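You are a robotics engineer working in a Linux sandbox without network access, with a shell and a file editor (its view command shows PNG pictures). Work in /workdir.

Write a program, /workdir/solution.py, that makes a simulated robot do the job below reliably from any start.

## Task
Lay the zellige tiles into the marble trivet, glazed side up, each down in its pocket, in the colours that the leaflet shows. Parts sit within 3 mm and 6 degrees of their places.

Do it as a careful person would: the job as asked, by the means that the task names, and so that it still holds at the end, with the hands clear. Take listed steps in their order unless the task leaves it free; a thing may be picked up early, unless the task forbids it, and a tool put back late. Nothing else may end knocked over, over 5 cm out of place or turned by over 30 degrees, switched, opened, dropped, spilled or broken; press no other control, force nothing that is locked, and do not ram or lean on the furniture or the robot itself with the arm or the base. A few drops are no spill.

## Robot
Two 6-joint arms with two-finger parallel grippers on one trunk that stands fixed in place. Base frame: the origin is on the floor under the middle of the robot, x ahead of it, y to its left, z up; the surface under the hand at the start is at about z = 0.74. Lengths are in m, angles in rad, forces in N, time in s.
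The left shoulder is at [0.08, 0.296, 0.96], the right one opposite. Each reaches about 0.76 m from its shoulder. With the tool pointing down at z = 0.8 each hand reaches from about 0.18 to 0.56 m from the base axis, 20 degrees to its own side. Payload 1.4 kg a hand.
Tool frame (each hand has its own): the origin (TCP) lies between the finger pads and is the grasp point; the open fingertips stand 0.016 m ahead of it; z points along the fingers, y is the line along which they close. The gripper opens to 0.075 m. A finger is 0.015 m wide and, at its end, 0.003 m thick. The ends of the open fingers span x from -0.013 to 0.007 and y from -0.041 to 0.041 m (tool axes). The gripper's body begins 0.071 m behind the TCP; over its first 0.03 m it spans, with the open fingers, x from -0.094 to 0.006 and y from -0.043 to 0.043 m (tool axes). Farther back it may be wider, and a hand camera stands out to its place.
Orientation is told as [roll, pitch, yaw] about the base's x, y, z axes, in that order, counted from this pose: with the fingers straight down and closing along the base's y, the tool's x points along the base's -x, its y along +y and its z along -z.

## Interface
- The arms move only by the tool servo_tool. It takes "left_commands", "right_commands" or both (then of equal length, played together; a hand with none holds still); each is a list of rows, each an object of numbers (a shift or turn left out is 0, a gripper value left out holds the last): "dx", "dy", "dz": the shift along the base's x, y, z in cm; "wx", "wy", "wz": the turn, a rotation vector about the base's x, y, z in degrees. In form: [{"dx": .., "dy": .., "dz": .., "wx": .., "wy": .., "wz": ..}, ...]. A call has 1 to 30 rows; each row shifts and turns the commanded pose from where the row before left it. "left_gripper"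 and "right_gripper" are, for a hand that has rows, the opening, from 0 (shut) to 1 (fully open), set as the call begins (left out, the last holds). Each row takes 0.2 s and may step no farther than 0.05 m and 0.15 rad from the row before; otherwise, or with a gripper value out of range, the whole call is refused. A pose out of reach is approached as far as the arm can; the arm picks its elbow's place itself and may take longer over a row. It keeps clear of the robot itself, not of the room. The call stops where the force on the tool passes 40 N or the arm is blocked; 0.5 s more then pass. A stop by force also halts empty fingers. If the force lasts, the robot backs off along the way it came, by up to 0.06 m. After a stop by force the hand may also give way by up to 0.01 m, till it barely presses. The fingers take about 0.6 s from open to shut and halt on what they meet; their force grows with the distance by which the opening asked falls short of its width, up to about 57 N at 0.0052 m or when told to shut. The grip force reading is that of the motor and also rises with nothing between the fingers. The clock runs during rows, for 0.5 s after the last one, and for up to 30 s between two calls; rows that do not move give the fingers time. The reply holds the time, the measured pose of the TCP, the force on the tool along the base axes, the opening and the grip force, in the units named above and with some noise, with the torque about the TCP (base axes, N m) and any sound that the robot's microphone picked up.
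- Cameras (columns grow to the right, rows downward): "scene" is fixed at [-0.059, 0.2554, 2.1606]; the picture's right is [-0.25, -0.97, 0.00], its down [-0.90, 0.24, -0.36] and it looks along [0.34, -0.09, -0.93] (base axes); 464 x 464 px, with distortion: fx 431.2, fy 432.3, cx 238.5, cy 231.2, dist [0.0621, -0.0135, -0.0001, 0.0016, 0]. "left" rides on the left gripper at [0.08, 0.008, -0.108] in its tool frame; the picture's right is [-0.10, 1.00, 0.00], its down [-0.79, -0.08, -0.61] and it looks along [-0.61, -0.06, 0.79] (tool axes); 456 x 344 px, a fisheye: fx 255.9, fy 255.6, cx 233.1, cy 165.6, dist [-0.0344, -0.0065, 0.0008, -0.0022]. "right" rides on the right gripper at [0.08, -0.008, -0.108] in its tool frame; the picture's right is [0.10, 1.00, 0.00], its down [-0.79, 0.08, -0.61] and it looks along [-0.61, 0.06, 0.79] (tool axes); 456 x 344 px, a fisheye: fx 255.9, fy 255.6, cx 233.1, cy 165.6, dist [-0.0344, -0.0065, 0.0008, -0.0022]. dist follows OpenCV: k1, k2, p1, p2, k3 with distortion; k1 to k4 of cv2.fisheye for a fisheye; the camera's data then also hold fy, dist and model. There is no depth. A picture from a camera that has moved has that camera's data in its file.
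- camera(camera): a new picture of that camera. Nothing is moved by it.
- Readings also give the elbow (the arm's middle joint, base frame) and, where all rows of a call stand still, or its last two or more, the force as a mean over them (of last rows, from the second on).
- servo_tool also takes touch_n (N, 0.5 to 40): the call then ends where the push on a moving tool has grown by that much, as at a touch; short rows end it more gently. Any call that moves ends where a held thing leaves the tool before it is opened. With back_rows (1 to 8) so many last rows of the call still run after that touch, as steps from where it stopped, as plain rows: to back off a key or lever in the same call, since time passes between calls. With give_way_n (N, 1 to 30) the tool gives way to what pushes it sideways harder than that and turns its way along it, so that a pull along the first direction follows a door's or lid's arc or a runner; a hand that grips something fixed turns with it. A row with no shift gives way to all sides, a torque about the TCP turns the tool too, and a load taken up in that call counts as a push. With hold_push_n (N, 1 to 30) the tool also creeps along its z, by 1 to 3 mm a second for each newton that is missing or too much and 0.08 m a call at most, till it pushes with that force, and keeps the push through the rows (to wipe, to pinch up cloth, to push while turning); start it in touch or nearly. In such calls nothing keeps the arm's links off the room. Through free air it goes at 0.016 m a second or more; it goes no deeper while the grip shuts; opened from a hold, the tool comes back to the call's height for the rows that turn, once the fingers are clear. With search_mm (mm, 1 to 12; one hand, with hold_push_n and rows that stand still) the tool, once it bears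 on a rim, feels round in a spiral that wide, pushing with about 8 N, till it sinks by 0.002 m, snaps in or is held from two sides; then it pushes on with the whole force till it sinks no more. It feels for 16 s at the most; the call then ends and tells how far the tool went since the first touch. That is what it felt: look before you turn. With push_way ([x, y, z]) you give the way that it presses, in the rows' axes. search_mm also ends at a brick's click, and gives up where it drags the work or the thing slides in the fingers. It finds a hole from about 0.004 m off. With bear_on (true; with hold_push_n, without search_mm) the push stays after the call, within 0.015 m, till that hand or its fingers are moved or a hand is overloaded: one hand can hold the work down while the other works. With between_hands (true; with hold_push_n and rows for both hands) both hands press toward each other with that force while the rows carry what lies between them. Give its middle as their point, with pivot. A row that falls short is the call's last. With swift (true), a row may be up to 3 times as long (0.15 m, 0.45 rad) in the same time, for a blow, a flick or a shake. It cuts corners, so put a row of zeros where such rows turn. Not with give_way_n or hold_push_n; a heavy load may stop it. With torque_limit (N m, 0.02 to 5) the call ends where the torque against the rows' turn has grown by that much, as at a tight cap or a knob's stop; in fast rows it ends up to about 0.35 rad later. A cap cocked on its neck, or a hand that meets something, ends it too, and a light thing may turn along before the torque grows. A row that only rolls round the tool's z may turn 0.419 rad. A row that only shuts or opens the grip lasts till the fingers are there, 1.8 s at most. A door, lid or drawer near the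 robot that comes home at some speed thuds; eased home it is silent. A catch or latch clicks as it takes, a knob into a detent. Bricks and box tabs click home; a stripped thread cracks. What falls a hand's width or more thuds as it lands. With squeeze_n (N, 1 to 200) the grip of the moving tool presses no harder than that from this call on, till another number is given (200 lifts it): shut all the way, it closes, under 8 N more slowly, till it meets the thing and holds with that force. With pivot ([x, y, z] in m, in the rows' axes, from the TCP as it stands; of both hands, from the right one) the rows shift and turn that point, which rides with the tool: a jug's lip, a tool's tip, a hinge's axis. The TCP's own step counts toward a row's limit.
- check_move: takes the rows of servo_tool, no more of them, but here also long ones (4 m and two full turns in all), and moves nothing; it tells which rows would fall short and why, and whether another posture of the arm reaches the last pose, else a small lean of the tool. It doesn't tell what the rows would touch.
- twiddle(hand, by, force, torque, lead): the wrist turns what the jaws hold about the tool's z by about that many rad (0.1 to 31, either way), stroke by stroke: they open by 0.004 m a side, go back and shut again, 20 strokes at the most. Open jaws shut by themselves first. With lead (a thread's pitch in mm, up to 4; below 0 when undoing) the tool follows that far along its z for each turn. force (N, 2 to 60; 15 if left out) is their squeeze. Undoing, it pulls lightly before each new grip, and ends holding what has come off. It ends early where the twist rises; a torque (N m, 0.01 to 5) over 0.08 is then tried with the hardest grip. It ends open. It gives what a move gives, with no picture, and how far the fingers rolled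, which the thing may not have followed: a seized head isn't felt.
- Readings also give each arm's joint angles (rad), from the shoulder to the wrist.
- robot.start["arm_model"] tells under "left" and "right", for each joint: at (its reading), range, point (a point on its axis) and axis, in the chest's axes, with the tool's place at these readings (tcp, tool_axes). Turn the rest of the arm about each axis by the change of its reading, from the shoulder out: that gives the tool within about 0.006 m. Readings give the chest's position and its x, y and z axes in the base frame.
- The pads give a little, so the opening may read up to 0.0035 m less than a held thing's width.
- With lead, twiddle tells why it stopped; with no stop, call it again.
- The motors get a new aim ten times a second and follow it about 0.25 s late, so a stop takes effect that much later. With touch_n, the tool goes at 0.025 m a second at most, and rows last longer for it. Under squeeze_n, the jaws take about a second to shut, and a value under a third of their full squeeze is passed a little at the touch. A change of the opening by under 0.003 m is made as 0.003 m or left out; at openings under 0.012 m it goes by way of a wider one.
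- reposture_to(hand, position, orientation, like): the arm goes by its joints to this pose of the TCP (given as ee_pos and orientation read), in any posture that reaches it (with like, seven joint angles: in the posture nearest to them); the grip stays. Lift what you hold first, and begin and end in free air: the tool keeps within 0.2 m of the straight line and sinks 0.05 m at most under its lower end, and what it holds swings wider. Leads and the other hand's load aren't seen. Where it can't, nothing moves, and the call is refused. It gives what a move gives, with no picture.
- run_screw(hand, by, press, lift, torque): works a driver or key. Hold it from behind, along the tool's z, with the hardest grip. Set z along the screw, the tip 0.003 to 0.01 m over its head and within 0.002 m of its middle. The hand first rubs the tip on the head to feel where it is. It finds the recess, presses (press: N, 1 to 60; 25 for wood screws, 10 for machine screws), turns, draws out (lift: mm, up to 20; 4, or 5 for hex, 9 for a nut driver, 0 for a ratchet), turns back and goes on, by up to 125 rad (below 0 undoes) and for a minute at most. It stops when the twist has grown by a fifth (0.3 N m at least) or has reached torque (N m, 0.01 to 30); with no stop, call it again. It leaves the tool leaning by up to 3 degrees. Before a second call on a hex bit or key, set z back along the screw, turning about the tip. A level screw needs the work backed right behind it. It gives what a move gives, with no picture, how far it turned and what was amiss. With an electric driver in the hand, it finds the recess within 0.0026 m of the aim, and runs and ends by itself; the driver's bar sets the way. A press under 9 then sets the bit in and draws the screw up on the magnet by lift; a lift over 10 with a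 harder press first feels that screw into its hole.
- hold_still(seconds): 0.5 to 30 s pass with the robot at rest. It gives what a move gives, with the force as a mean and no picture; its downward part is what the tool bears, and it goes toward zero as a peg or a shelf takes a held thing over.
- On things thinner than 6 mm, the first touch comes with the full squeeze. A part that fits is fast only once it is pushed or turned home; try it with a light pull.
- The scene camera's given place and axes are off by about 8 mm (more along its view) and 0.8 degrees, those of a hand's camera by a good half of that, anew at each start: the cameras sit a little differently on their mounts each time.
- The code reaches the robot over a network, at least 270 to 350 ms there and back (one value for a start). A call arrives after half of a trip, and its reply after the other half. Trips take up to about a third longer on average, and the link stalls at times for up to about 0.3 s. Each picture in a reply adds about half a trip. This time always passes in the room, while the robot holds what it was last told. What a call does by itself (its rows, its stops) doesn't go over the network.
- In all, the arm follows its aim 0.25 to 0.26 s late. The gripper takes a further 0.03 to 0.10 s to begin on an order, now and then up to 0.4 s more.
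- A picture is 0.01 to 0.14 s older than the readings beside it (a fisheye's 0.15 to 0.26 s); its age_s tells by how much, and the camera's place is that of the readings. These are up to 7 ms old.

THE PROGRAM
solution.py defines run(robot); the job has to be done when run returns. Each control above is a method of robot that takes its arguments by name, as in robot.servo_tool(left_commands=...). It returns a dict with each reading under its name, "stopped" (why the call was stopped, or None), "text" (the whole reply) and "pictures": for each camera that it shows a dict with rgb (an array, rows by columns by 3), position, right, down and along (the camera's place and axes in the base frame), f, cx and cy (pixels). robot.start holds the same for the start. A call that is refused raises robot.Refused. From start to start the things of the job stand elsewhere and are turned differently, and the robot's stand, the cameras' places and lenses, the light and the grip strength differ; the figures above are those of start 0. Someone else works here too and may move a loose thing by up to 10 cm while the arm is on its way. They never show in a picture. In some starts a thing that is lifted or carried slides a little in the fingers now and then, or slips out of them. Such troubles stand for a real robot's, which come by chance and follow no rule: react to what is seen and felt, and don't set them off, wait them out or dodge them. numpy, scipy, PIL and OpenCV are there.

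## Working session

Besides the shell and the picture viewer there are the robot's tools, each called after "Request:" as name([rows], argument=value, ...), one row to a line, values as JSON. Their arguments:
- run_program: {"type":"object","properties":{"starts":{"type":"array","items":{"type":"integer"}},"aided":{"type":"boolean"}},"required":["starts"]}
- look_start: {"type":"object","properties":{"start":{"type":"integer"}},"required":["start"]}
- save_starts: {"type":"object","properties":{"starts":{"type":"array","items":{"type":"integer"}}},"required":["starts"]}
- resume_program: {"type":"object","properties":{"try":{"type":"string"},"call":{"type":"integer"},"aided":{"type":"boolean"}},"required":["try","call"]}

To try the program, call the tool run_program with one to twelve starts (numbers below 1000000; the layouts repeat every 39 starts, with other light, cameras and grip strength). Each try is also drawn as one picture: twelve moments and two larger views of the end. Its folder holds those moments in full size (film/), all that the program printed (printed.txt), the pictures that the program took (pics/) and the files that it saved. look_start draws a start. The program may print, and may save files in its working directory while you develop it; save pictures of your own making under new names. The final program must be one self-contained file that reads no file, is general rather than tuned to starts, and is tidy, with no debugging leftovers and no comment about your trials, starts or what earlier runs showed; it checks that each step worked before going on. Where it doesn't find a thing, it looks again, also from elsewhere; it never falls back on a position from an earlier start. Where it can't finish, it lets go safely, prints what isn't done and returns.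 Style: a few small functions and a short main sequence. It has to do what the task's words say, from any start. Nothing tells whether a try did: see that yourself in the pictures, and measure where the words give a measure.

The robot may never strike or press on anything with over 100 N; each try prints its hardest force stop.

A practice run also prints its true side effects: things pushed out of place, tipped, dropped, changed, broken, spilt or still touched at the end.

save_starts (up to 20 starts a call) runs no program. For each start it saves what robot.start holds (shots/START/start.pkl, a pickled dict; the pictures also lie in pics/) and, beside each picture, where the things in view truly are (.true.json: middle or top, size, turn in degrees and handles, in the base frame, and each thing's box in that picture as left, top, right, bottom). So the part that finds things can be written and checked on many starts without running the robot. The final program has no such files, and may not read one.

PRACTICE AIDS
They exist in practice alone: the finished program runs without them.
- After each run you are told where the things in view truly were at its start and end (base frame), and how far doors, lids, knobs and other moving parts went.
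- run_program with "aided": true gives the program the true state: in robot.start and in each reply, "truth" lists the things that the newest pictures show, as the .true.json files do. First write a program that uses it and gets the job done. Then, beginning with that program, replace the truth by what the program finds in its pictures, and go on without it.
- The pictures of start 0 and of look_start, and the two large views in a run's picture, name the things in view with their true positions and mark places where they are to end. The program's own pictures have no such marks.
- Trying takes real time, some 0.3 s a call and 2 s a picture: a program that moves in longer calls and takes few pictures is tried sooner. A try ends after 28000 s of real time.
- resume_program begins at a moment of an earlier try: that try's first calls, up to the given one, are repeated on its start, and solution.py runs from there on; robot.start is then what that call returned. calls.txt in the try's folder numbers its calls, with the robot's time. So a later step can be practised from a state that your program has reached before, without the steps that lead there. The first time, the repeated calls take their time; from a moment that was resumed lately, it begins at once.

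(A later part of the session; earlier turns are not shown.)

View /workdir/v/g0.png

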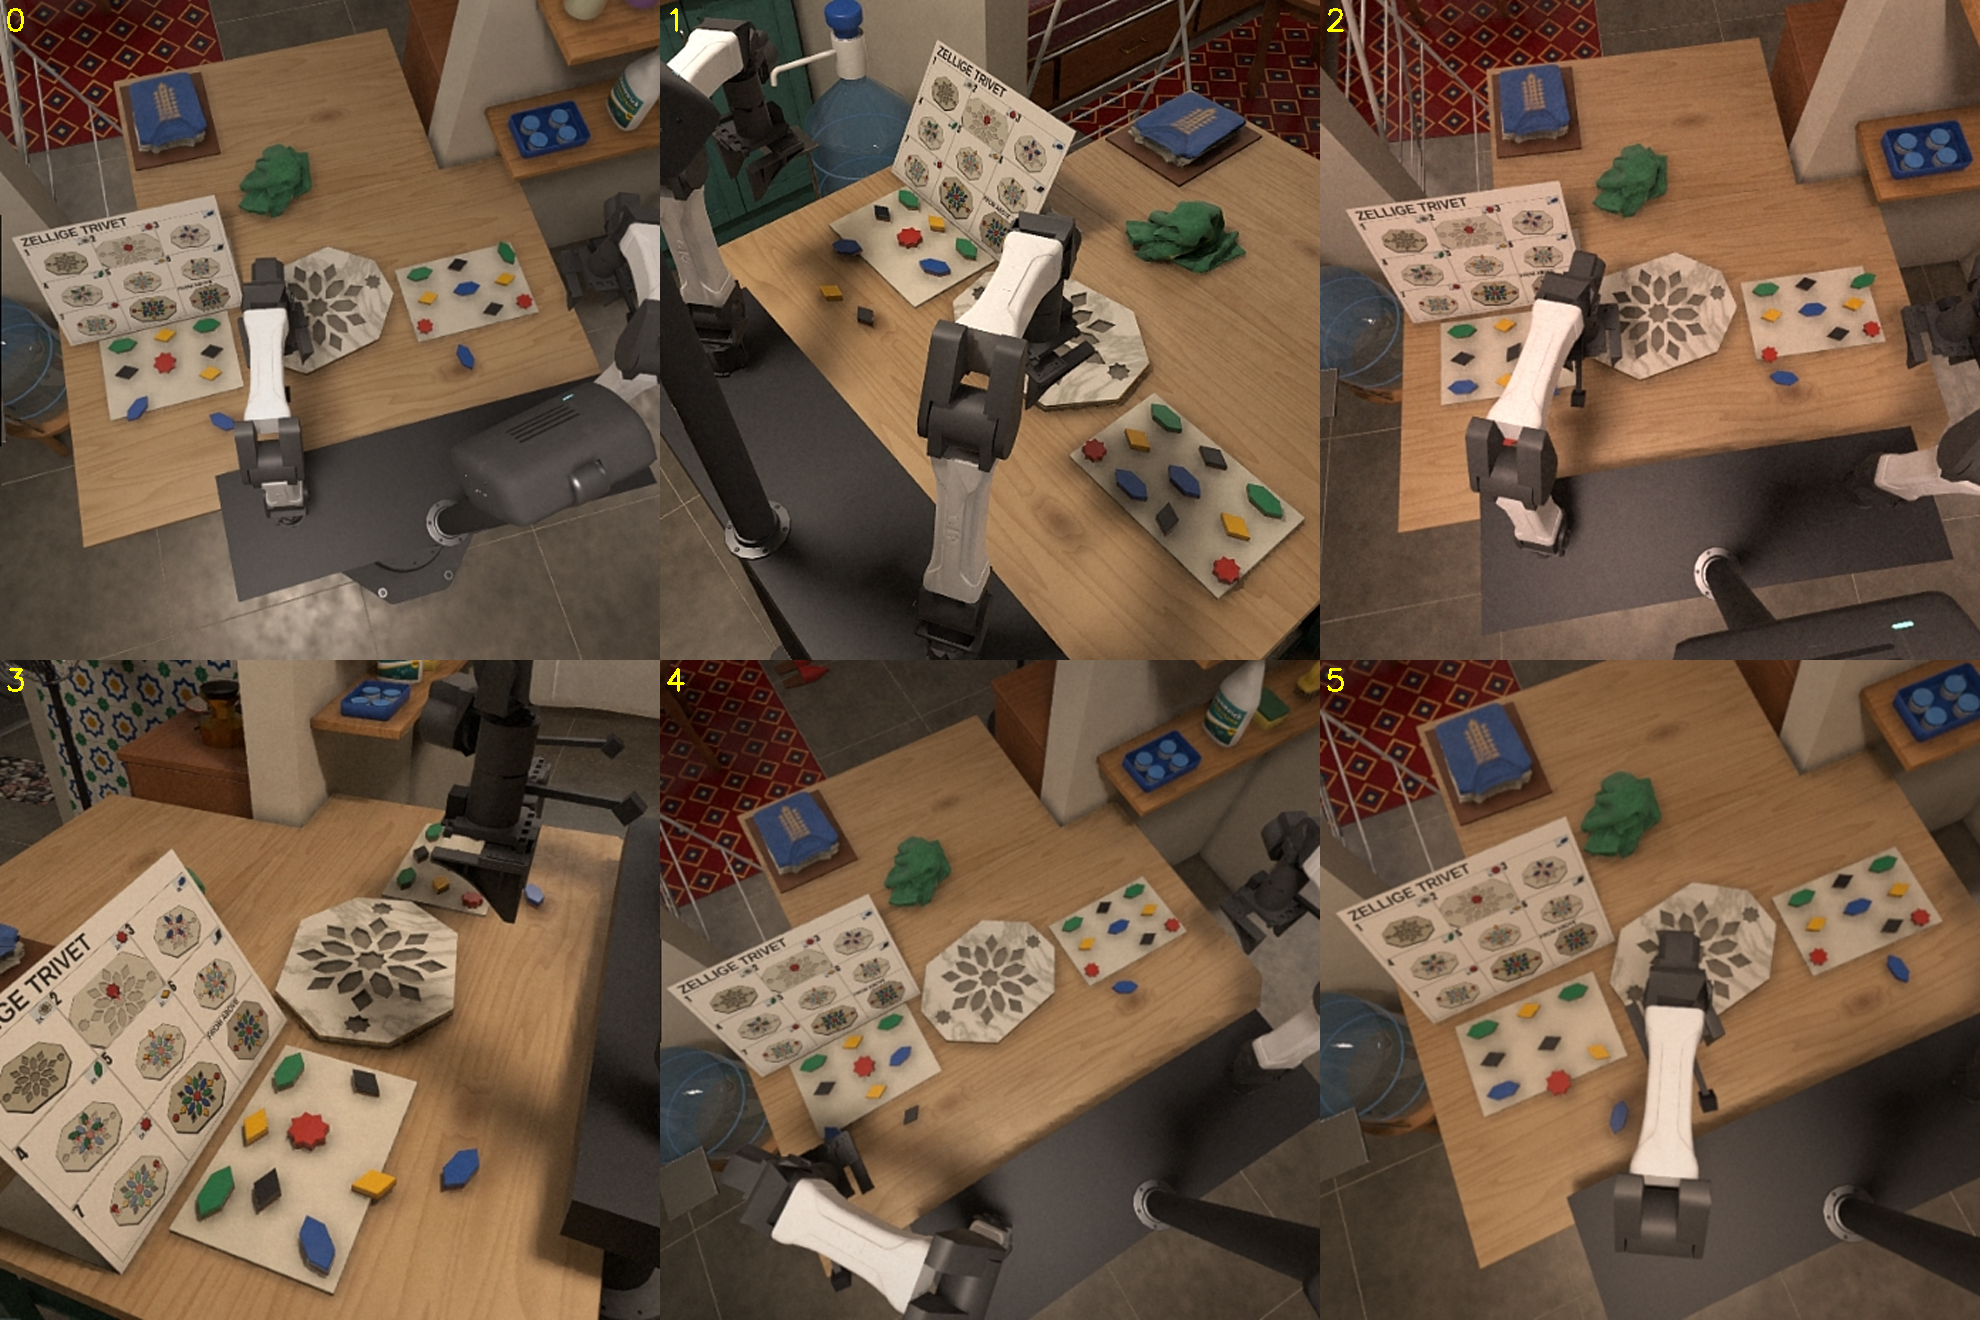

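View /workdir/v/g1.png

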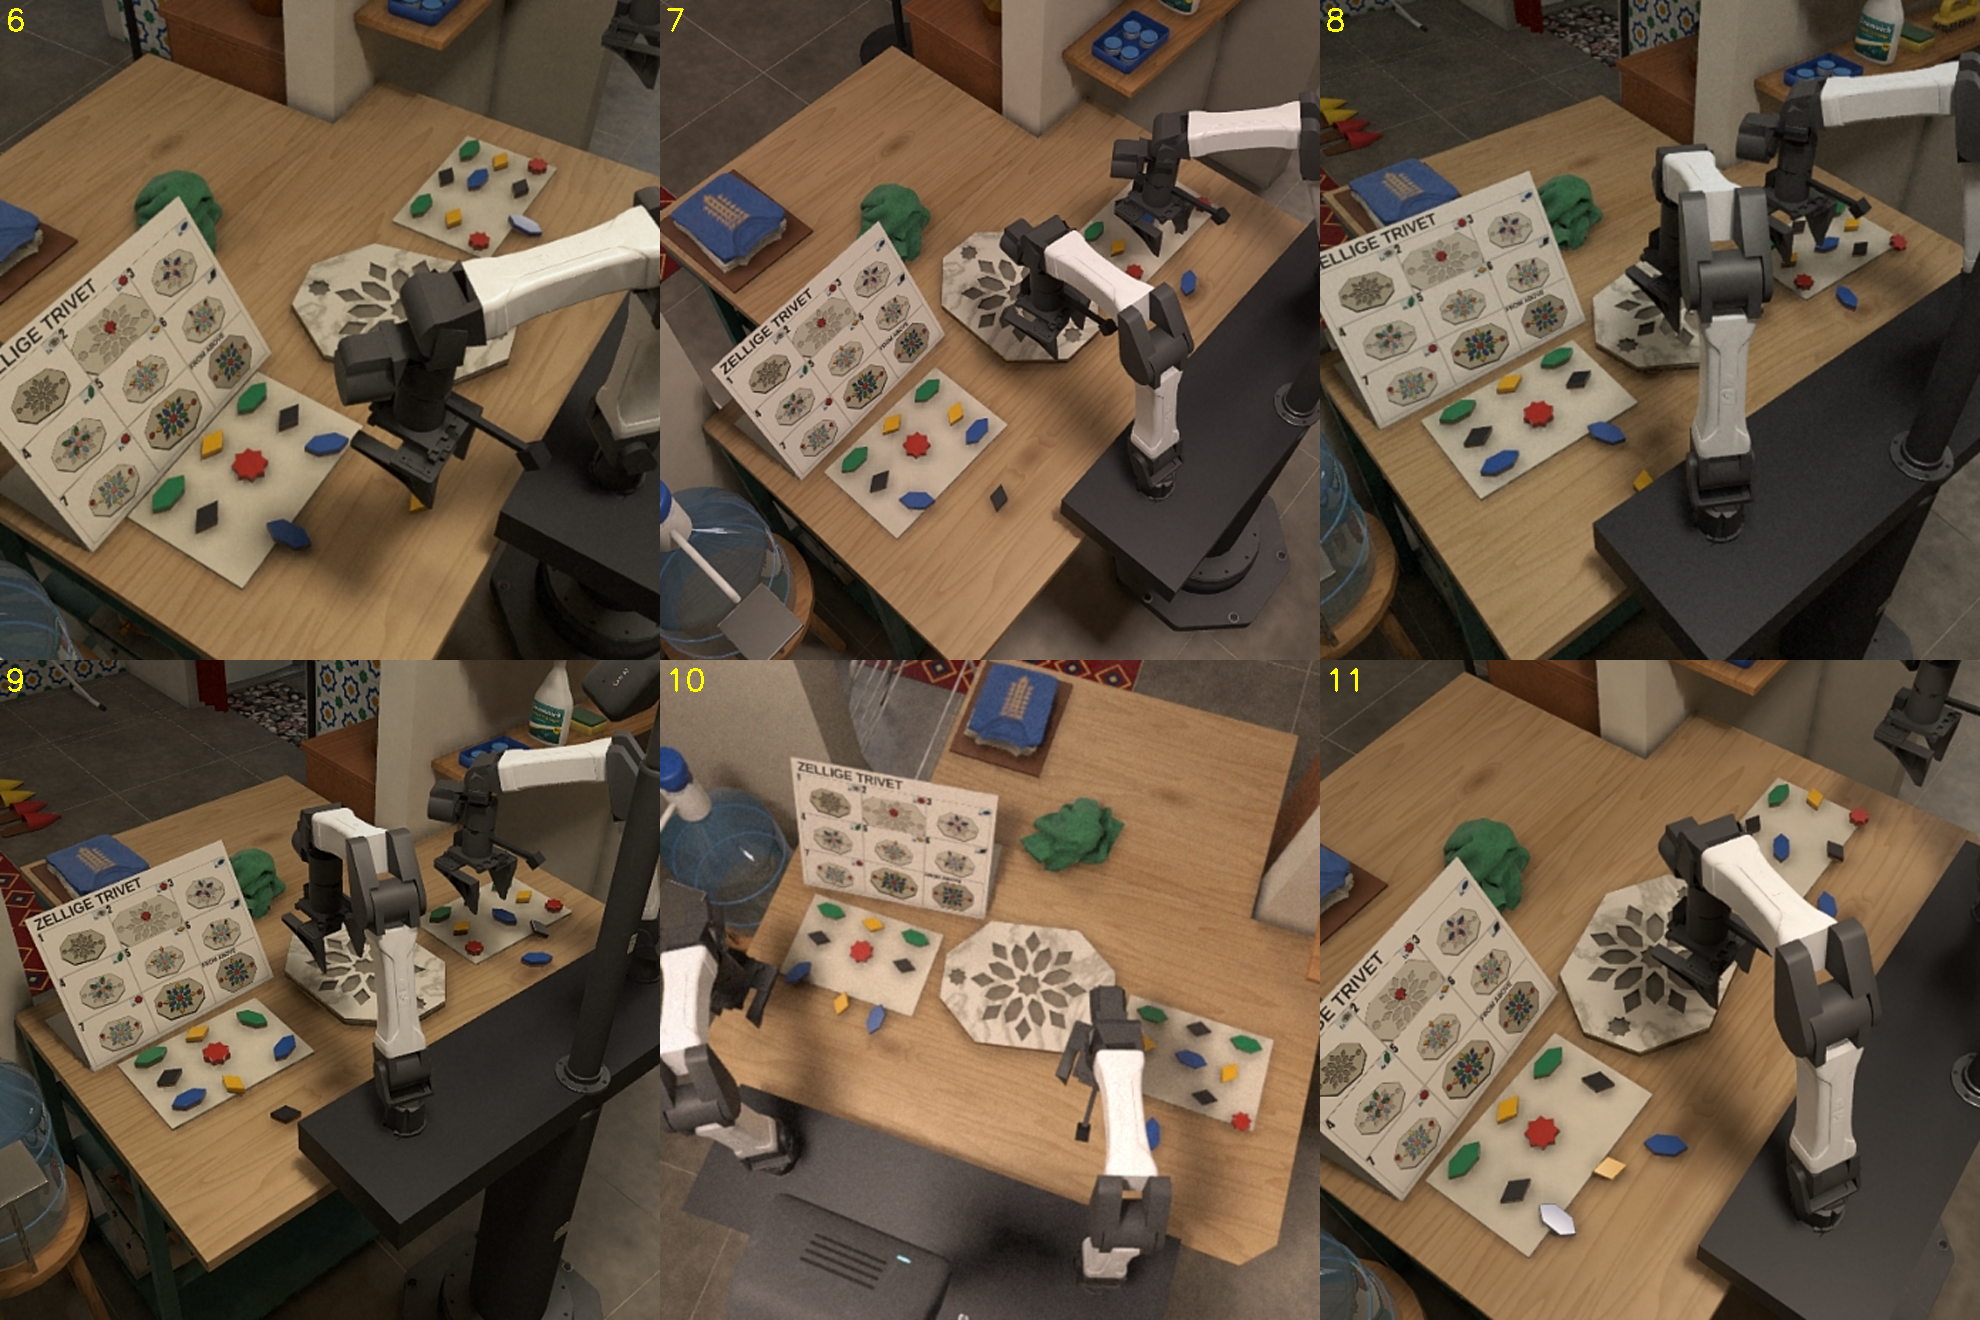

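```bash
cd /workdir; cat > tt.py <<'E'
import json, pickle, numpy as np
def truth(s):
    out=[]
    for c in ['scene','left','right']:
        for t in json.load(open(f'shots/{s}/pics/000_{c}.true.json'))['things']:
            if not any(o['name']==t['name'] and o['centre']==t['centre'] for o in out): out.append(t)
    return out
def start(s): return pickle.load(open(f'shots/{s}/start.pkl','rb'))
if __name__=='__main__':
    names={}
    for s in range(39):
        T=truth(s); d=start(s)
        tr=[t for t in T if 'trivet' in t['name']]
        for t in T: names.setdefault(t['name'],set()).add((tuple(t['size']),t['tilt'],tuple(t['foot_top_z'])))
        P=np.array([t['centre'] for t in T if 'tile' in t['name']])
        print(s,len(T),[(t['centre'],t['yaw']) for t in tr],P.min(0)[:2],P.max(0)[:2],d['left_ee_pos'],d['right_ee_pos'],d['chest position'])
    for k,v in names.items(): print(k,v)
E
python3 tt.py
```

```text
0 16 [([0.51, 0.13, 0.75], -78.0)] [ 0.296 -0.34 ] [0.533 0.6  ] [0.3109, 0.2458, 1.0033] [0.2901, -0.4099, 0.9591] [0.0001, -0.0, 0.9601]
1 16 [([0.56, 0.08, 0.75], -78.0)] [ 0.313 -0.39 ] [0.583 0.55 ] [0.2369, 0.4881, 1.0162] [0.3154, -0.1101, 0.9923] [-0.0, -0.0003, 0.9598]
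2 16 [([0.51, 0.03, 0.75], -78.0)] [ 0.274 -0.44 ] [0.533 0.5  ] [0.3529, 0.1788, 0.9614] [0.2677, -0.4517, 0.9605] [0.0001, 0.0, 0.9599]
3 16 [([0.51, 0.03, 0.75], -78.0)] [ 0.278 -0.463] [0.533 0.517] [0.2881, 0.1694, 1.0206] [0.3096, -0.1257, 0.9617] [-0.0002, 0.0001, 0.9602]
4 16 [([0.56, 0.03, 0.75], -78.0)] [ 0.36 -0.44] [0.583 0.52 ] [0.2532, 0.4725, 0.9848] [0.2656, -0.4483, 1.016] [0.0001, -0.0001, 0.9599]
5 16 [([0.51, 0.03, 0.75], -78.0)] [ 0.258 -0.44 ] [0.533 0.5  ] [0.2947, 0.1573, 0.9857] [0.2675, -0.4474, 1.0101] [-0.0003, 0.0002, 0.96]
6 16 [([0.476, 0.11, 0.75], -166.0)] [ 0.28 -0.34] [0.583 0.6  ] [0.2197, 0.4999, 0.9926] [0.2898, -0.4135, 0.9979] [-0.0001, -0.0001, 0.9601]
7 16 [([0.55, 0.097, 0.75], 177.0)] [ 0.276 -0.34 ] [0.533 0.6  ] [0.32, 0.2337, 0.9867] [0.3254, -0.0815, 0.9629] [-0.0002, 0.0001, 0.9602]
8 16 [([0.51, -0.02, 0.75], -78.0)] [ 0.224 -0.49 ] [0.533 0.45 ] [0.3076, 0.1316, 0.9617] [0.3124, -0.1214, 0.9618] [0.0, 0.0001, 0.9602]
9 16 [([0.493, 0.015, 0.75], 1.0)] [ 0.268 -0.44 ] [0.533 0.5  ] [0.343, 0.1973, 0.9627] [0.3082, -0.1289, 0.963] [0.0, -0.0, 0.9598]
10 16 [([0.56, -0.02, 0.75], -78.0)] [ 0.343 -0.47 ] [0.583 0.46 ] [0.2646, 0.4538, 0.9607] [0.3431, -0.1959, 0.9615] [0.0002, -0.0001, 0.9602]
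11 16 [([0.51, 0.03, 0.75], -78.0)] [ 0.299 -0.472] [0.533 0.5  ] [0.3078, 0.1332, 0.9835] [0.2684, -0.4505, 0.9602] [-0.0001, 0.0001, 0.9601]
12 16 [([0.56, 0.13, 0.75], -78.0)] [ 0.322 -0.359] [0.583 0.6  ] [0.3052, 0.253, 1.0272] [0.2912, -0.4157, 0.96] [0.0, 0.0, 0.9598]
13 16 [([0.51, 0.03, 0.75], -78.0)] [ 0.255 -0.44 ] [0.533 0.5  ] [0.3455, 0.1923, 0.9614] [0.2678, -0.4501, 0.9603] [-0.0001, 0.0, 0.9602]
14 16 [([0.51, 0.03, 0.75], -78.0)] [ 0.284 -0.44 ] [0.533 0.5  ] [0.356, 0.1744, 0.9617] [0.2675, -0.4496, 0.9606] [0.0, 0.0001, 0.9598]
15 16 [([0.515, -0.087, 0.75], 169.0)] [ 0.346 -0.54 ] [0.633 0.4  ] [0.2805, 0.4266, 0.9855] [0.3168, -0.2376, 1.0204] [0.0, -0.0001, 0.96]
16 16 [([0.51, 0.08, 0.75], -78.0)] [ 0.239 -0.39 ] [0.533 0.55 ] [0.3362, 0.2071, 0.9614] [0.2828, -0.4294, 0.9865] [0.0, 0.0, 0.9602]
17 16 [([0.51, 0.03, 0.75], -78.0)] [ 0.27  -0.477] [0.533 0.507] [0.3066, 0.1366, 0.9616] [0.2678, -0.4493, 0.9597] [0.0001, -0.0002, 0.96]
18 16 [([0.56, -0.02, 0.75], -78.0)] [ 0.342 -0.49 ] [0.583 0.45 ] [0.3182, 0.1014, 0.9616] [0.2533, -0.4693, 0.9607] [-0.0001, 0.0002, 0.96]
19 16 [([0.56, -0.02, 0.75], -78.0)] [ 0.34  -0.478] [0.583 0.466] [0.3508, 0.1797, 0.9619] [0.253, -0.4661, 0.9949] [0.0001, -0.0001, 0.96]
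20 16 [([0.51, 0.03, 0.75], -78.0)] [ 0.235 -0.44 ] [0.533 0.5  ] [0.2918, 0.1632, 1.018] [0.2668, -0.4515, 0.9831] [-0.0, -0.0, 0.96]
21 16 [([0.601, 0.114, 0.75], -5.0)] [ 0.291 -0.34 ] [0.583 0.605] [0.3204, 0.2334, 1.0087] [0.2902, -0.4137, 0.9614] [0.0, -0.0001, 0.9601]
22 16 [([0.56, 0.03, 0.75], -78.0)] [ 0.335 -0.44 ] [0.583 0.5  ] [0.2517, 0.4669, 1.0054] [0.2678, -0.454, 0.9607] [0.0001, 0.0, 0.96]
23 16 [([0.51, 0.08, 0.75], -78.0)] [ 0.264 -0.39 ] [0.533 0.55 ] [0.2949, 0.1575, 1.0125] [0.3166, -0.1095, 0.9616] [0.0001, 0.0, 0.9601]
24 16 [([0.559, 0.035, 0.75], 178.0)] [ 0.265 -0.34 ] [0.533 0.504] [0.3405, 0.2044, 0.9623] [0.3231, -0.0897, 0.9628] [-0.0001, 0.0, 0.96]
25 16 [([0.403, 0.034, 0.75], 178.0)] [ 0.241 -0.44 ] [0.533 0.5  ] [0.3473, 0.1889, 0.9623] [0.3229, -0.0862, 0.9629] [0.0002, 0.0001, 0.9599]
26 16 [([0.51, 0.03, 0.75], -78.0)] [ 0.242 -0.464] [0.533 0.5  ] [0.301, 0.1449, 1.015] [0.3103, -0.1245, 1.007] [0.0, -0.0001, 0.9601]
27 16 [([0.56, -0.02, 0.75], -78.0)] [ 0.299 -0.49 ] [0.583 0.45 ] [0.3137, 0.1144, 0.9959] [0.3442, -0.1931, 0.9616] [0.0001, -0.0001, 0.96]
28 16 [([0.478, -0.075, 0.75], 4.0)] [ 0.299 -0.57 ] [0.533 0.4  ] [0.2769, 0.4323, 0.9611] [0.2369, -0.4859, 0.962] [-0.0001, 0.0001, 0.9599]
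29 16 [([0.51, -0.07, 0.75], -78.0)] [ 0.254 -0.579] [0.533 0.4  ] [0.3166, 0.1053, 0.9618] [0.3626, -0.2093, 0.9617] [0.0001, 0.0002, 0.96]
30 16 [([0.49, -0.098, 0.75], -9.0)] [ 0.3  -0.54] [0.583 0.42 ] [0.284, 0.427, 0.9616] [0.2295, -0.493, 0.9617] [0.0, 0.0, 0.96]
31 16 [([0.51, -0.07, 0.75], -78.0)] [ 0.318 -0.573] [0.533 0.4  ] [0.2603, 0.084, 0.9947] [0.3633, -0.2563, 0.9618] [-0.0003, -0.0001, 0.96]
32 16 [([0.508, 0.011, 0.75], -179.0)] [ 0.269 -0.44 ] [0.534 0.5  ] [0.3096, 0.1265, 0.9625] [0.3166, -0.1076, 0.9629] [-0.0002, 0.0001, 0.96]
33 16 [([0.43, 0.016, 0.75], 3.0)] [ 0.213 -0.44 ] [0.533 0.5  ] [0.3544, 0.1787, 0.9624] [0.3532, -0.1757, 0.9628] [0.0002, 0.0001, 0.96]
34 16 [([0.464, 0.003, 0.75], 168.0)] [ 0.297 -0.44 ] [0.533 0.499] [0.3086, 0.1286, 0.9626] [0.3538, -0.176, 0.9626] [-0.0002, -0.0001, 0.9601]
35 16 [([0.56, 0.03, 0.75], -78.0)] [ 0.304 -0.44 ] [0.583 0.5  ] [0.3745, 0.2153, 0.9617] [0.2697, -0.4524, 0.96] [-0.0002, -0.0003, 0.9601]
36 16 [([0.459, -0.059, 0.75], 175.0)] [ 0.221 -0.49 ] [0.533 0.464] [0.3198, 0.1028, 0.9624] [0.3436, -0.1952, 0.9627] [0.0, 0.0001, 0.9601]
37 16 [([0.51, 0.03, 0.75], -78.0)] [ 0.265 -0.44 ] [0.533 0.5  ] [0.2897, 0.1659, 0.9891] [0.268, -0.4498, 0.9604] [-0.0002, -0.0001, 0.9599]
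38 16 [([0.51, 0.13, 0.75], -78.0)] [ 0.222 -0.34 ] [0.533 0.608] [0.3313, 0.2151, 0.987] [0.2915, -0.4074, 0.9598] [0.0001, -0.0001, 0.9599]
marble trivet {((0.37, 0.276, 0.02), 0, (0.74, 0.76))}
large star tile {((0.054, 0.054, 0.017), 0, (0.74, 0.757)), ((0.054, 0.054, 0.017), 0, (0.748, 0.765))}
petal tile {((0.068, 0.03, 0.017), 15, (0.739, 0.773)), ((0.068, 0.03, 0.017), 20, (0.736, 0.773)), ((0.068, 0.03, 0.017), 16, (0.737, 0.774)), ((0.068, 0.03, 0.017), 0, (0.748, 0.765)), ((0.068, 0.03, 0.017), 11, (0.739, 0.77)), ((0.068, 0.03, 0.017), 16, (0.737, 0.773)), ((0.068, 0.03, 0.017), 9, (0.738, 0.767)), ((0.068, 0.03, 0.017), 14, (0.739, 0.773)), ((0.068, 0.03, 0.017), 11, (0.739, 0.769)), ((0.068, 0.03, 0.017), 13, (0.737, 0.768)), ((0.068, 0.03, 0.017), 9, (0.739, 0.767)), ((0.068, 0.03, 0.017), 14, (0.737, 0.77)), ((0.068, 0.03, 0.017), 12, (0.738, 0.77)), ((0.068, 0.03, 0.017), 14, (0.737, 0.769)), ((0.068, 0.03, 0.017), 16, (0.737, 0.77)), ((0.068, 0.03, 0.017), 12, (0.739, 0.77)), ((0.068, 0.03, 0.017), 22, (0.735, 0.775)), ((0.068, 0.03, 0.017), 8, (0.74, 0.765)), ((0.068, 0.03, 0.017), 0, (0.74, 0.757)), ((0.068, 0.03, 0.017), 15, (0.737, 0.772)), ((0.068, 0.03, 0.017), 10, (0.738, 0.768)), ((0.068, 0.03, 0.017), 36, (0.739, 0.77))}
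diamond tile {((0.054, 0.034, 0.017), 0, (0.74, 0.757)), ((0.054, 0.034, 0.017), 25, (0.739, 0.769)), ((0.054, 0.034, 0.017), 24, (0.734, 0.775)), ((0.054, 0.034, 0.017), 10, (0.739, 0.766)), ((0.054, 0.034, 0.017), 14, (0.739, 0.769)), ((0.054, 0.034, 0.017), 90, (0.726, 0.783)), ((0.054, 0.034, 0.017), 21, (0.734, 0.771)), ((0.054, 0.034, 0.017), 19, (0.735, 0.77)), ((0.054, 0.034, 0.017), 0, (0.748, 0.765))}
```

Request:
look_start(start=3)

```text
time: 0.0
left_ee_pos: [0.2881, 0.1694, 1.0206]
left_orientation: [-0.011, -0.002, -0.007]
left_contact_force: [-0.8, 0.3, -0.1]
left_torque: [0.0, -0.01, 0.02]
left_width: 0.075
left_finger_force: 0.1
left_joint angles: [0.443, 0.119, 0.0, 1.538, 1.48, 1.562, 0.438]
left_elbow: [0.106, 0.278, 1.2221]
right_ee_pos: [0.3096, -0.1257, 0.9617]
right_orientation: [0.011, -0.003, 0.008]
right_contact_force: [-1.1, -0.7, 0.1]
right_torque: [0.04, -0.01, 0.03]
right_width: 0.075
right_finger_force: 0.1
right_joint angles: [0.534, 0.26, 0.0, 1.602, 1.271, 1.564, 0.524]
right_elbow: [0.136, -0.2551, 1.2151]
chest position: [-0.0002, 0.0001, 0.9602]
chest axes: [[1.0, -0.0004, 0.0], [0.0004, 1.0, 0.0], [0.0, 0.0, 1.0]]
pictures: runs/003_start3/pics/000_scene.png, runs/003_start3/pics/000_right.png, runs/003_start3/pics/000_left.png
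```

```bash
cd /workdir; python3 -c "
from tt import *
for s in range(39):
    for t in truth(s):
        if t['tilt']: print(s,t['name'],t['centre'],t['yaw'],t['tilt'],t['foot_top_z'])
"; ls runs/003_start3/pics
```

```text
1 petal tile [0.404, 0.51, 0.754] -57.0 16 [0.737, 0.77]
4 petal tile [0.403, 0.52, 0.754] 19.0 12 [0.738, 0.77]
6 petal tile [0.405, 0.561, 0.755] 11.0 12 [0.739, 0.77]
6 petal tile [0.396, -0.195, 0.753] 1.0 9 [0.739, 0.767]
8 petal tile [0.341, 0.282, 0.753] 34.0 13 [0.737, 0.768]
10 diamond tile [0.393, 0.346, 0.753] 1.0 10 [0.739, 0.766]
10 petal tile [0.385, 0.264, 0.752] 178.0 8 [0.74, 0.765]
11 petal tile [0.363, 0.492, 0.756] -180.0 15 [0.739, 0.773]
11 diamond tile [0.348, 0.386, 0.752] -131.0 19 [0.735, 0.77]
13 petal tile [0.359, 0.499, 0.755] 141.0 16 [0.737, 0.773]
14 petal tile [0.36, -0.309, 0.755] -56.0 22 [0.735, 0.775]
16 petal tile [0.354, -0.257, 0.754] 28.0 12 [0.738, 0.77]
17 petal tile [0.358, 0.48, 0.755] -35.0 15 [0.737, 0.772]
20 petal tile [0.361, 0.465, 0.756] -170.0 14 [0.739, 0.773]
21 petal tile [0.402, 0.412, 0.754] 11.0 11 [0.739, 0.769]
21 diamond tile [0.518, 0.338, 0.754] 140.0 24 [0.734, 0.775]
25 petal tile [0.358, 0.491, 0.755] -57.0 20 [0.736, 0.773]
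25 petal tile [0.347, -0.273, 0.753] 154.0 10 [0.738, 0.768]
26 petal tile [0.344, 0.289, 0.753] -173.0 9 [0.739, 0.767]
28 petal tile [0.36, 0.364, 0.754] -90.0 36 [0.739, 0.77]
30 petal tile [0.404, 0.42, 0.754] -3.0 11 [0.739, 0.77]
30 petal tile [0.524, 0.129, 0.753] 36.0 14 [0.737, 0.769]
31 diamond tile [0.358, 0.303, 0.754] 88.0 25 [0.739, 0.769]
32 diamond tile [0.352, 0.421, 0.752] -67.0 21 [0.734, 0.771]
33 petal tile [0.482, 0.216, 0.753] 107.0 9 [0.738, 0.767]
34 diamond tile [0.353, 0.397, 0.754] -7.0 14 [0.739, 0.769]
35 petal tile [0.411, 0.499, 0.756] 31.0 16 [0.737, 0.774]
37 diamond tile [0.346, 0.281, 0.754] -83.0 90 [0.726, 0.783]
38 petal tile [0.354, 0.575, 0.754] 167.0 12 [0.739, 0.77]
38 petal tile [0.353, 0.405, 0.754] -46.0 14 [0.737, 0.77]
000_left.json
000_left.png
000_right.json
000_right.png
000_scene.json
000_scene.png
```

View /workdir/runs/003_start3/pics/000_scene.png

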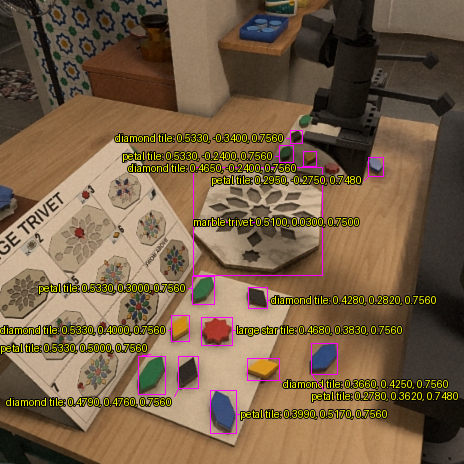

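View /workdir/v/s3.png

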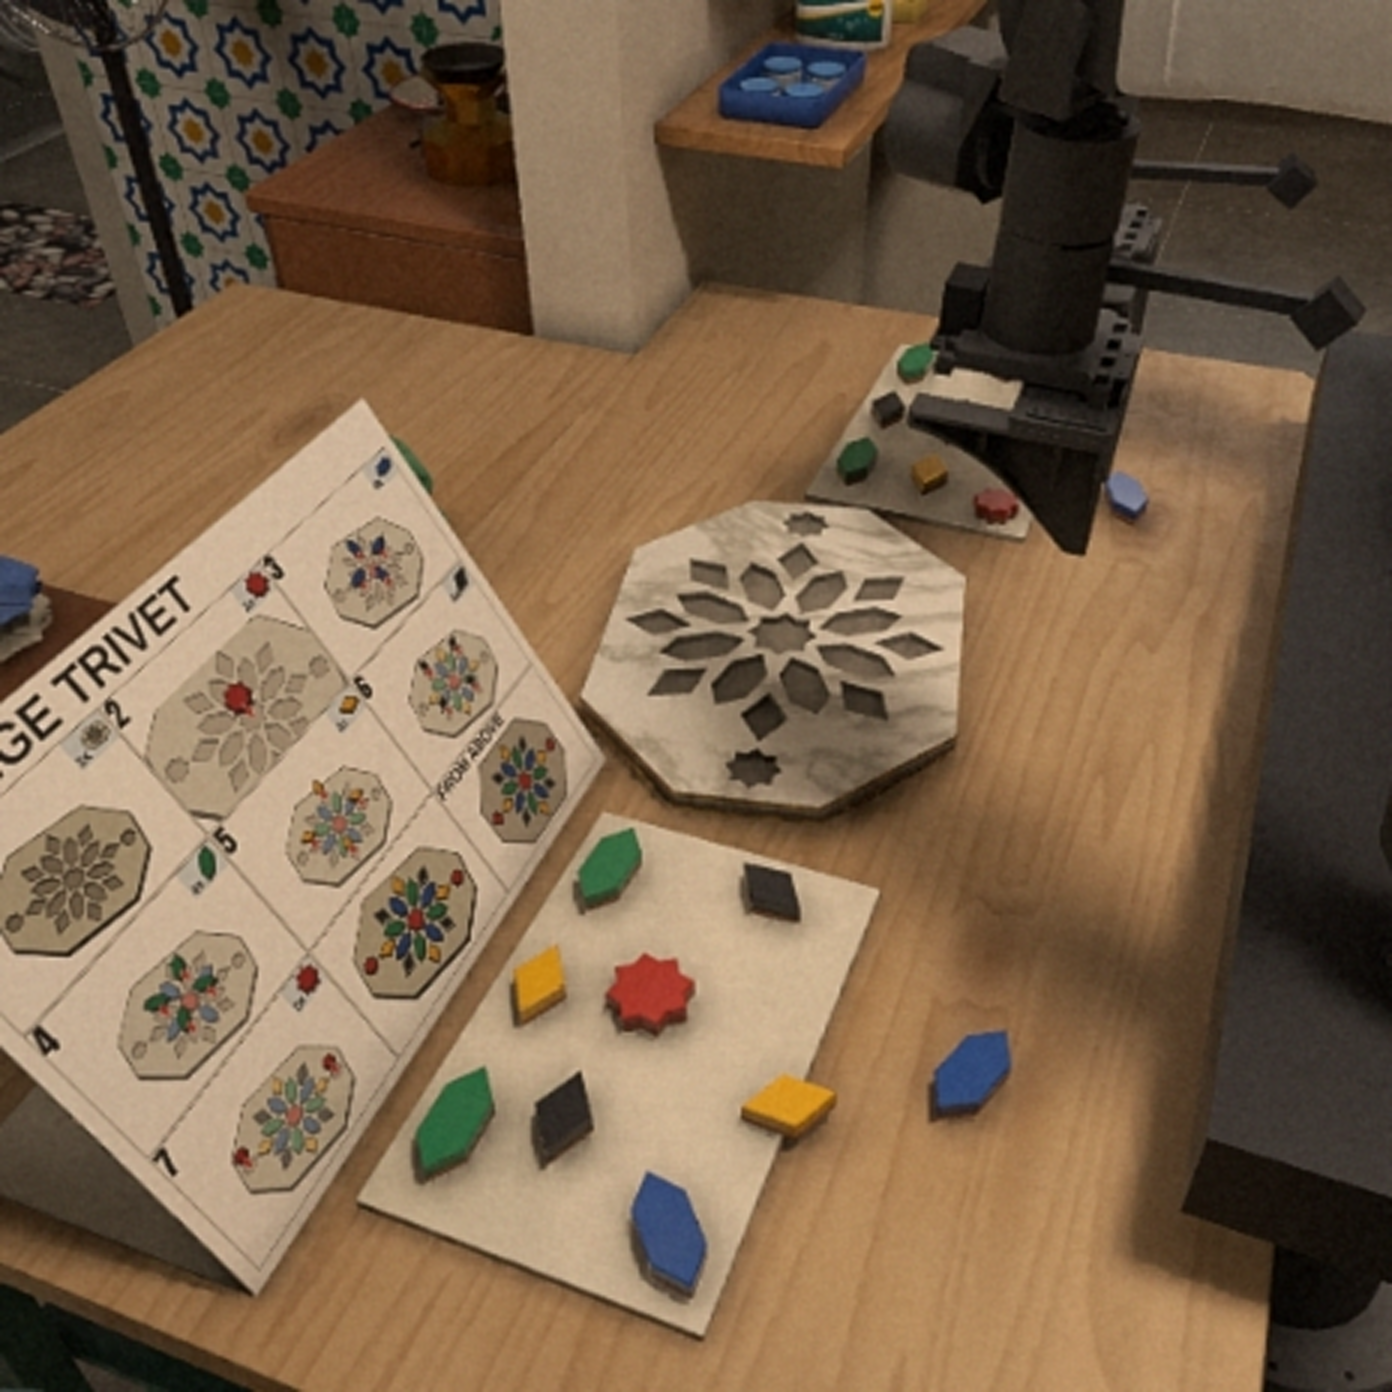

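```bash
cd /workdir; cat > solution.py <<'E'
import numpy as np, pickle, time
from scipy.spatial.transform import Rotation as Rot
R0=np.diag([-1.,1,-1])
def rot(rpy): return Rot.from_euler('xyz',rpy).as_matrix()@R0
LOG=[]
def run(robot):
    st={'r':robot.start}
    def pose(h): r=st['r']; return np.array(r[h+'_ee_pos']),rot(r[h+'_orientation'])
    def show(tag,h):
        r=st['r']; print(tag,r['time'],r[h+'_ee_pos'],np.round(np.degrees(r[h+'_orientation']),2),r[h+'_contact_force'],r['stopped'],list(r.get('pictures',{})))
        LOG.append((tag,r))
    def go(h,p,rpy,**k):
        p0,Ra=pose(h); w=Rot.from_matrix(rot(np.radians(rpy))@Ra.T).as_rotvec(); d=np.array(p)-p0
        n=int(max(1,np.ceil(np.linalg.norm(d)/0.03),np.ceil(np.linalg.norm(w)/0.12)))
        row=dict(zip(['dx','dy','dz','wx','wy','wz'],map(float,np.r_[d*100/n,np.degrees(w)/n])))
        st['r']=robot.servo_tool(**{h+'_commands':[row]*n},**k); show(f'go {p} {rpy}',h)
    def step(h,d):
        row=dict(zip(['dx','dy','dz'],map(float,d)))
        st['r']=robot.servo_tool(**{h+'_commands':[row]}); show(f'step {d}',h)
    def cam(c):
        st['r']=robot.camera(camera=c); show('cam '+c,'left')
    go('left',[0.45,0.13,0.90],[0,0,0])
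    print(st['r']['text']); print(st['r'].keys())
    step('left',[0,0,0]); step('left',[0,0,0])
    cam('left'); print(st['r']['text'])
    go('left',[0.50,0.13,0.86],[0,0,0])
    for i in range(4): step('left',[0.1,0,0])
    for i in range(4): step('left',[-0.1,0,0])
    go('left',[0.50,0.13,0.92],[0,25,0]); cam('left')
    go('left',[0.45,0.45,0.92],[0,0,0]); cam('left')
    go('left',[0.52,0.42,0.87],[0,0,0]); cam('left')
    go('left',[0.52,0.42,0.87],[0,-20,0]); cam('left')
    go('left',[0.52,0.52,0.90],[0,-25,0]); cam('left')
    cam('scene')
    pickle.dump(LOG,open('log.pkl','wb'))
E
```

```text
(no output)
```

Request:
run_program(starts=[0], aided=true)

```text
start 0: the program crashed; ended at 5 s after 4 calls; force stops 0; side effects: none; picture: runs/004_start0/film.png
truly, at the start (base frame, m): marble trivet middle [0.51, 0.13, 0.75], turned -78.0 degrees; large star tile middle [0.465, 0.511, 0.756], turned 96.0 degrees; petal tile middle [0.373, 0.588, 0.756], turned -47.0 degrees; diamond tile middle [0.412, 0.413, 0.756], turned -95.0 degrees; petal tile middle [0.533, 0.6, 0.756], turned -90.0 degrees; diamond tile middle [0.533, -0.24, 0.756], turned -87.0 degrees; petal tile middle [0.296, 0.409, 0.748], turned 50.0 degrees; diamond tile middle [0.465, -0.14, 0.756], turned -87.0 degrees; petal tile middle [0.533, 0.4, 0.756], turned -93.0 degrees; diamond tile middle [0.465, 0.6, 0.756], turned -87.0 degrees; petal tile middle [0.465, -0.24, 0.756], turned -93.0 degrees; diamond tile middle [0.465, -0.34, 0.756], turned -90.0 degrees; petal tile middle [0.533, -0.14, 0.756], turned -90.0 degrees; diamond tile middle [0.465, 0.4, 0.756], turned -90.0 degrees; petal tile middle [0.301, -0.182, 0.748], turned -171.0 degrees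; diamond tile middle [0.533, 0.5, 0.756], turned -87.0 degrees
truly, at the end (base frame, m): marble trivet middle [0.51, 0.13, 0.75], turned -78.0 degrees; large star tile middle [0.465, 0.511, 0.756], turned 96.0 degrees; petal tile middle [0.373, 0.588, 0.756], turned -47.0 degrees; diamond tile middle [0.412, 0.413, 0.756], turned -95.0 degrees; petal tile middle [0.533, 0.6, 0.756], turned -90.0 degrees; diamond tile middle [0.533, -0.24, 0.756], turned -87.0 degrees; petal tile middle [0.296, 0.409, 0.748], turned 50.0 degrees; diamond tile middle [0.465, -0.14, 0.756], turned -87.0 degrees; petal tile middle [0.533, 0.4, 0.756], turned -93.0 degrees; diamond tile middle [0.465, 0.6, 0.756], turned -87.0 degrees; petal tile middle [0.465, -0.24, 0.756], turned -93.0 degrees; diamond tile middle [0.465, -0.34, 0.756], turned -90.0 degrees; petal tile middle [0.533, -0.14, 0.756], turned -90.0 degrees; diamond tile middle [0.465, 0.4, 0.756], turned -90.0 degrees; petal tile middle [0.301, -0.182, 0.748], turned -171.0 degrees; diamond tile middle [0.533, 0.5, 0.756], turned -87.0 degrees
go [0.45, 0.13, 0.9] [0, 0, 0] 2.1 [0.4512, 0.1296, 0.9005] [-0.4  -0.92 -0.57] [-3.1, 1.7, -1.1] None []
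time: 2.1
left_ee_pos: [0.4512, 0.1296, 0.9005]
left_orientation: [-0.007, -0.016, -0.01]
left_contact_force: [-3.1, 1.7, -1.1]
left_torque: [0.02, 0.02, -0.02]
left_width: 0.075
left_finger_force: 0.1
left_joint angles: [0.374, 0.81, 0.0, 1.002, 1.311, 1.571, 0.363]
left_elbow: [0.2568, 0.2229, 1.1421]
right_ee_pos: [0.2901, -0.4099, 0.959]
right_orientation: [-0.004, 0.014, -0.009]
right_contact_force: [0.8, -0.9, 0.8]
right_torque: [0.02, -0.02, 0.0]
right_width: 0.075
right_finger_force: 0.0
right_joint angles: [-0.379, 0.103, 0.0, 1.803, 1.248, 1.58, -0.37]
right_elbow: [0.1039, -0.3168, 1.223]
left joints allow a turn about the tool's z of: [2.443, -1.571]
chest position: [0.0001, -0.0, 0.9601]
chest axes: [[1.0, 0.0, 0.0], [0.0, 1.0, 0.0], [0.0, 0.0, 1.0]]
dict_keys(['stopped', 'text', 'time', 'left_ee_pos', 'left_orientation', 'left_contact_force', 'left_torque', 'left_width', 'left_finger_force', 'left_joint angles', 'left_elbow', 'right_ee_pos', 'right_orientation', 'right_contact_force', 'right_torque', 'right_width', 'right_finger_force', 'right_joint angles', 'right_elbow', "left joints allow a turn about the tool's z of", 'chest position', 'chest axes', 'truth', 'pictures'])
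step [0, 0, 0] 3.1 [0.45, 0.1299, 0.9006] [-0.17 -0.52 -0.52] [-6.2, 2.3, -0.9] None []
step [0, 0, 0] 4.1 [0.4501, 0.1299, 0.9006] [-0.17 -0.52 -0.52] [-5.3, 1.6, -0.7] None []
Traceback (most recent call last):
  File "solution.py", line 25, in run
    cam('left'); print(st['r']['text'])
    ~~~^^^^^^^^
  File "solution.py", line 21, in cam
    st['r']=robot.camera(camera=c); show('cam '+c,'left')
                                    ~~~~^^^^^^^^^^^^^^^^^
  File "solution.py", line 10, in show
    r=st['r']; print(tag,r['time'],r[h+'_ee_pos'],np.round(np.degrees(r[h+'_orientation']),2),r[h+'_contact_force'],r['stopped'],list(r.get('pictures',{})))
                         ~^^^^^^^^
KeyError: 'time'
```

```bash
cd /workdir; python3 - <<'E'
s=open('solution.py').read()
s=s.replace("st['r']=robot.camera(camera=c); show('cam '+c,'left')","r=robot.camera(camera=c); LOG.append(('cam',r)); print(r.keys(), r['text'])")
s=s.replace("print(st['r']['text']); print(st['r'].keys())","").replace("cam('left'); print(st['r']['text'])","cam('left')")
open('solution.py','w').write(s)
E
```

```text
(no output)
```

Request:
run_program(starts=[0])

```text
start 0: the program ran to its end; ended at 26 s after 24 calls; force stops 0; side effects: none; picture: runs/005_start0/film.png
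truly, at the start (base frame, m): marble trivet middle [0.51, 0.13, 0.75], turned -78.0 degrees; large star tile middle [0.465, 0.511, 0.756], turned 96.0 degrees; petal tile middle [0.373, 0.588, 0.756], turned -47.0 degrees; diamond tile middle [0.412, 0.413, 0.756], turned -95.0 degrees; petal tile middle [0.533, 0.6, 0.756], turned -90.0 degrees; diamond tile middle [0.533, -0.24, 0.756], turned -87.0 degrees; petal tile middle [0.296, 0.409, 0.748], turned 50.0 degrees; diamond tile middle [0.465, -0.14, 0.756], turned -87.0 degrees; petal tile middle [0.533, 0.4, 0.756], turned -93.0 degrees; diamond tile middle [0.465, 0.6, 0.756], turned -87.0 degrees; petal tile middle [0.465, -0.24, 0.756], turned -93.0 degrees; diamond tile middle [0.465, -0.34, 0.756], turned -90.0 degrees; petal tile middle [0.533, -0.14, 0.756], turned -90.0 degrees; diamond tile middle [0.465, 0.4, 0.756], turned -90.0 degrees; petal tile middle [0.301, -0.182, 0.748], turned -171.0 degrees; diamond tile middle [0.533, 0.5, 0.756], turned -87.0 degrees
truly, at the end (base frame, m): marble trivet middle [0.51, 0.13, 0.75], turned -78.0 degrees; large star tile middle [0.465, 0.511, 0.756], turned 96.0 degrees; petal tile middle [0.373, 0.588, 0.756], turned -47.0 degrees; diamond tile middle [0.412, 0.413, 0.756], turned -95.0 degrees; petal tile middle [0.533, 0.6, 0.756], turned -90.0 degrees; diamond tile middle [0.533, -0.24, 0.756], turned -87.0 degrees; diamond tile middle [0.465, -0.14, 0.756], turned -87.0 degrees; petal tile middle [0.533, 0.4, 0.756], turned -93.0 degrees; diamond tile middle [0.465, 0.6, 0.756], turned -87.0 degrees; petal tile middle [0.465, -0.24, 0.756], turned -93.0 degrees; diamond tile middle [0.465, -0.34, 0.756], turned -90.0 degrees; petal tile middle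 [0.533, -0.14, 0.756], turned -90.0 degrees; diamond tile middle [0.465, 0.4, 0.756], turned -90.0 degrees; petal tile middle [0.301, -0.182, 0.748], turned -171.0 degrees; diamond tile middle [0.533, 0.5, 0.756], turned -87.0 degrees; petal tile middle [0.533, -0.369, 0.756], turned -168.0 degrees
go [0.45, 0.13, 0.9] [0, 0, 0] 2.1 [0.4512, 0.1298, 0.9006] [-0.29 -0.92 -0.57] [-3.1, 1.8, -1.0] None []
step [0, 0, 0] 3.1 [0.4503, 0.1298, 0.9004] [-0.17 -0.52 -0.52] [-6.2, 2.3, -0.9] None []
step [0, 0, 0] 4.1 [0.4504, 0.1298, 0.9004] [-0.17 -0.52 -0.52] [-5.0, 2.3, -1.2] None []
dict_keys(['stopped', 'text', 'taken', 'pictures']) taken
go [0.5, 0.13, 0.86] [0, 0, 0] 5.9 [0.5042, 0.1273, 0.8619] [-0.4  -0.97  0.69] [-4.3, 0.6, -0.3] None []
step [0.1, 0, 0] 6.9 [0.5018, 0.1294, 0.8614] [0.  0.  0.8] [-2.0, 0.0, 1.4] None []
step [0.1, 0, 0] 7.9 [0.5028, 0.1299, 0.8606] [0.   0.   0.92] [-3.8, 1.6, 0.4] None []
step [0.1, 0, 0] 8.9 [0.503, 0.1304, 0.86] [0.   0.11 1.03] [-3.9, 1.6, 0.9] None []
step [0.1, 0, 0] 10.0 [0.5001, 0.1313, 0.8563] [0.29 0.8  0.92] [4.4, -0.9, -0.8] None []
step [-0.1, 0, 0] 11.0 [0.5005, 0.1312, 0.8562] [0.23 0.69 0.86] [2.9, -1.4, -0.5] None []
step [-0.1, 0, 0] 12.1 [0.5057, 0.1293, 0.8612] [-0.29 -0.69  0.92] [-3.3, 0.8, 0.8] None []
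step [-0.1, 0, 0] 13.1 [0.4996, 0.1307, 0.8573] [0.29 0.92 0.8 ] [3.3, -1.3, 0.1] None []
step [-0.1, 0, 0] 14.2 [0.4971, 0.1312, 0.8563] [0.46 1.32 0.8 ] [4.4, -2.4, -1.0] None []
go [0.5, 0.13, 0.92] [0, 25, 0] 15.2 [0.4978, 0.1311, 0.8563] [0.4  1.09 0.8 ] [3.2, -0.9, -1.4] None []
dict_keys(['stopped', 'text', 'taken', 'pictures']) taken
go [0.45, 0.45, 0.92] [0, 0, 0] 18.6 [0.4551, 0.4502, 0.9258] [ 0.4  -1.09  0.92] [-5.4, -2.0, -1.6] None []
dict_keys(['stopped', 'text', 'taken', 'pictures']) taken
go [0.52, 0.42, 0.87] [0, 0, 0] 20.7 [0.512, 0.424, 0.8741] [-0.29 -0.52 -1.49] [-5.7, 0.0, -1.8] None []
dict_keys(['stopped', 'text', 'taken', 'pictures']) taken
go [0.52, 0.42, 0.87] [0, -20, 0] 22.6 [0.506, 0.4165, 0.865] [ -0.4 -16.1   0. ] [3.6, 0.5, 0.2] None []
dict_keys(['stopped', 'text', 'taken', 'pictures']) taken
go [0.52, 0.52, 0.9] [0, -25, 0] 24.7 [0.533, 0.5253, 0.906] [  0.69 -28.42   0.97] [-4.8, -3.4, -0.6] None []
dict_keys(['stopped', 'text', 'taken', 'pictures']) taken
dict_keys(['stopped', 'text', 'taken', 'pictures']) taken
```

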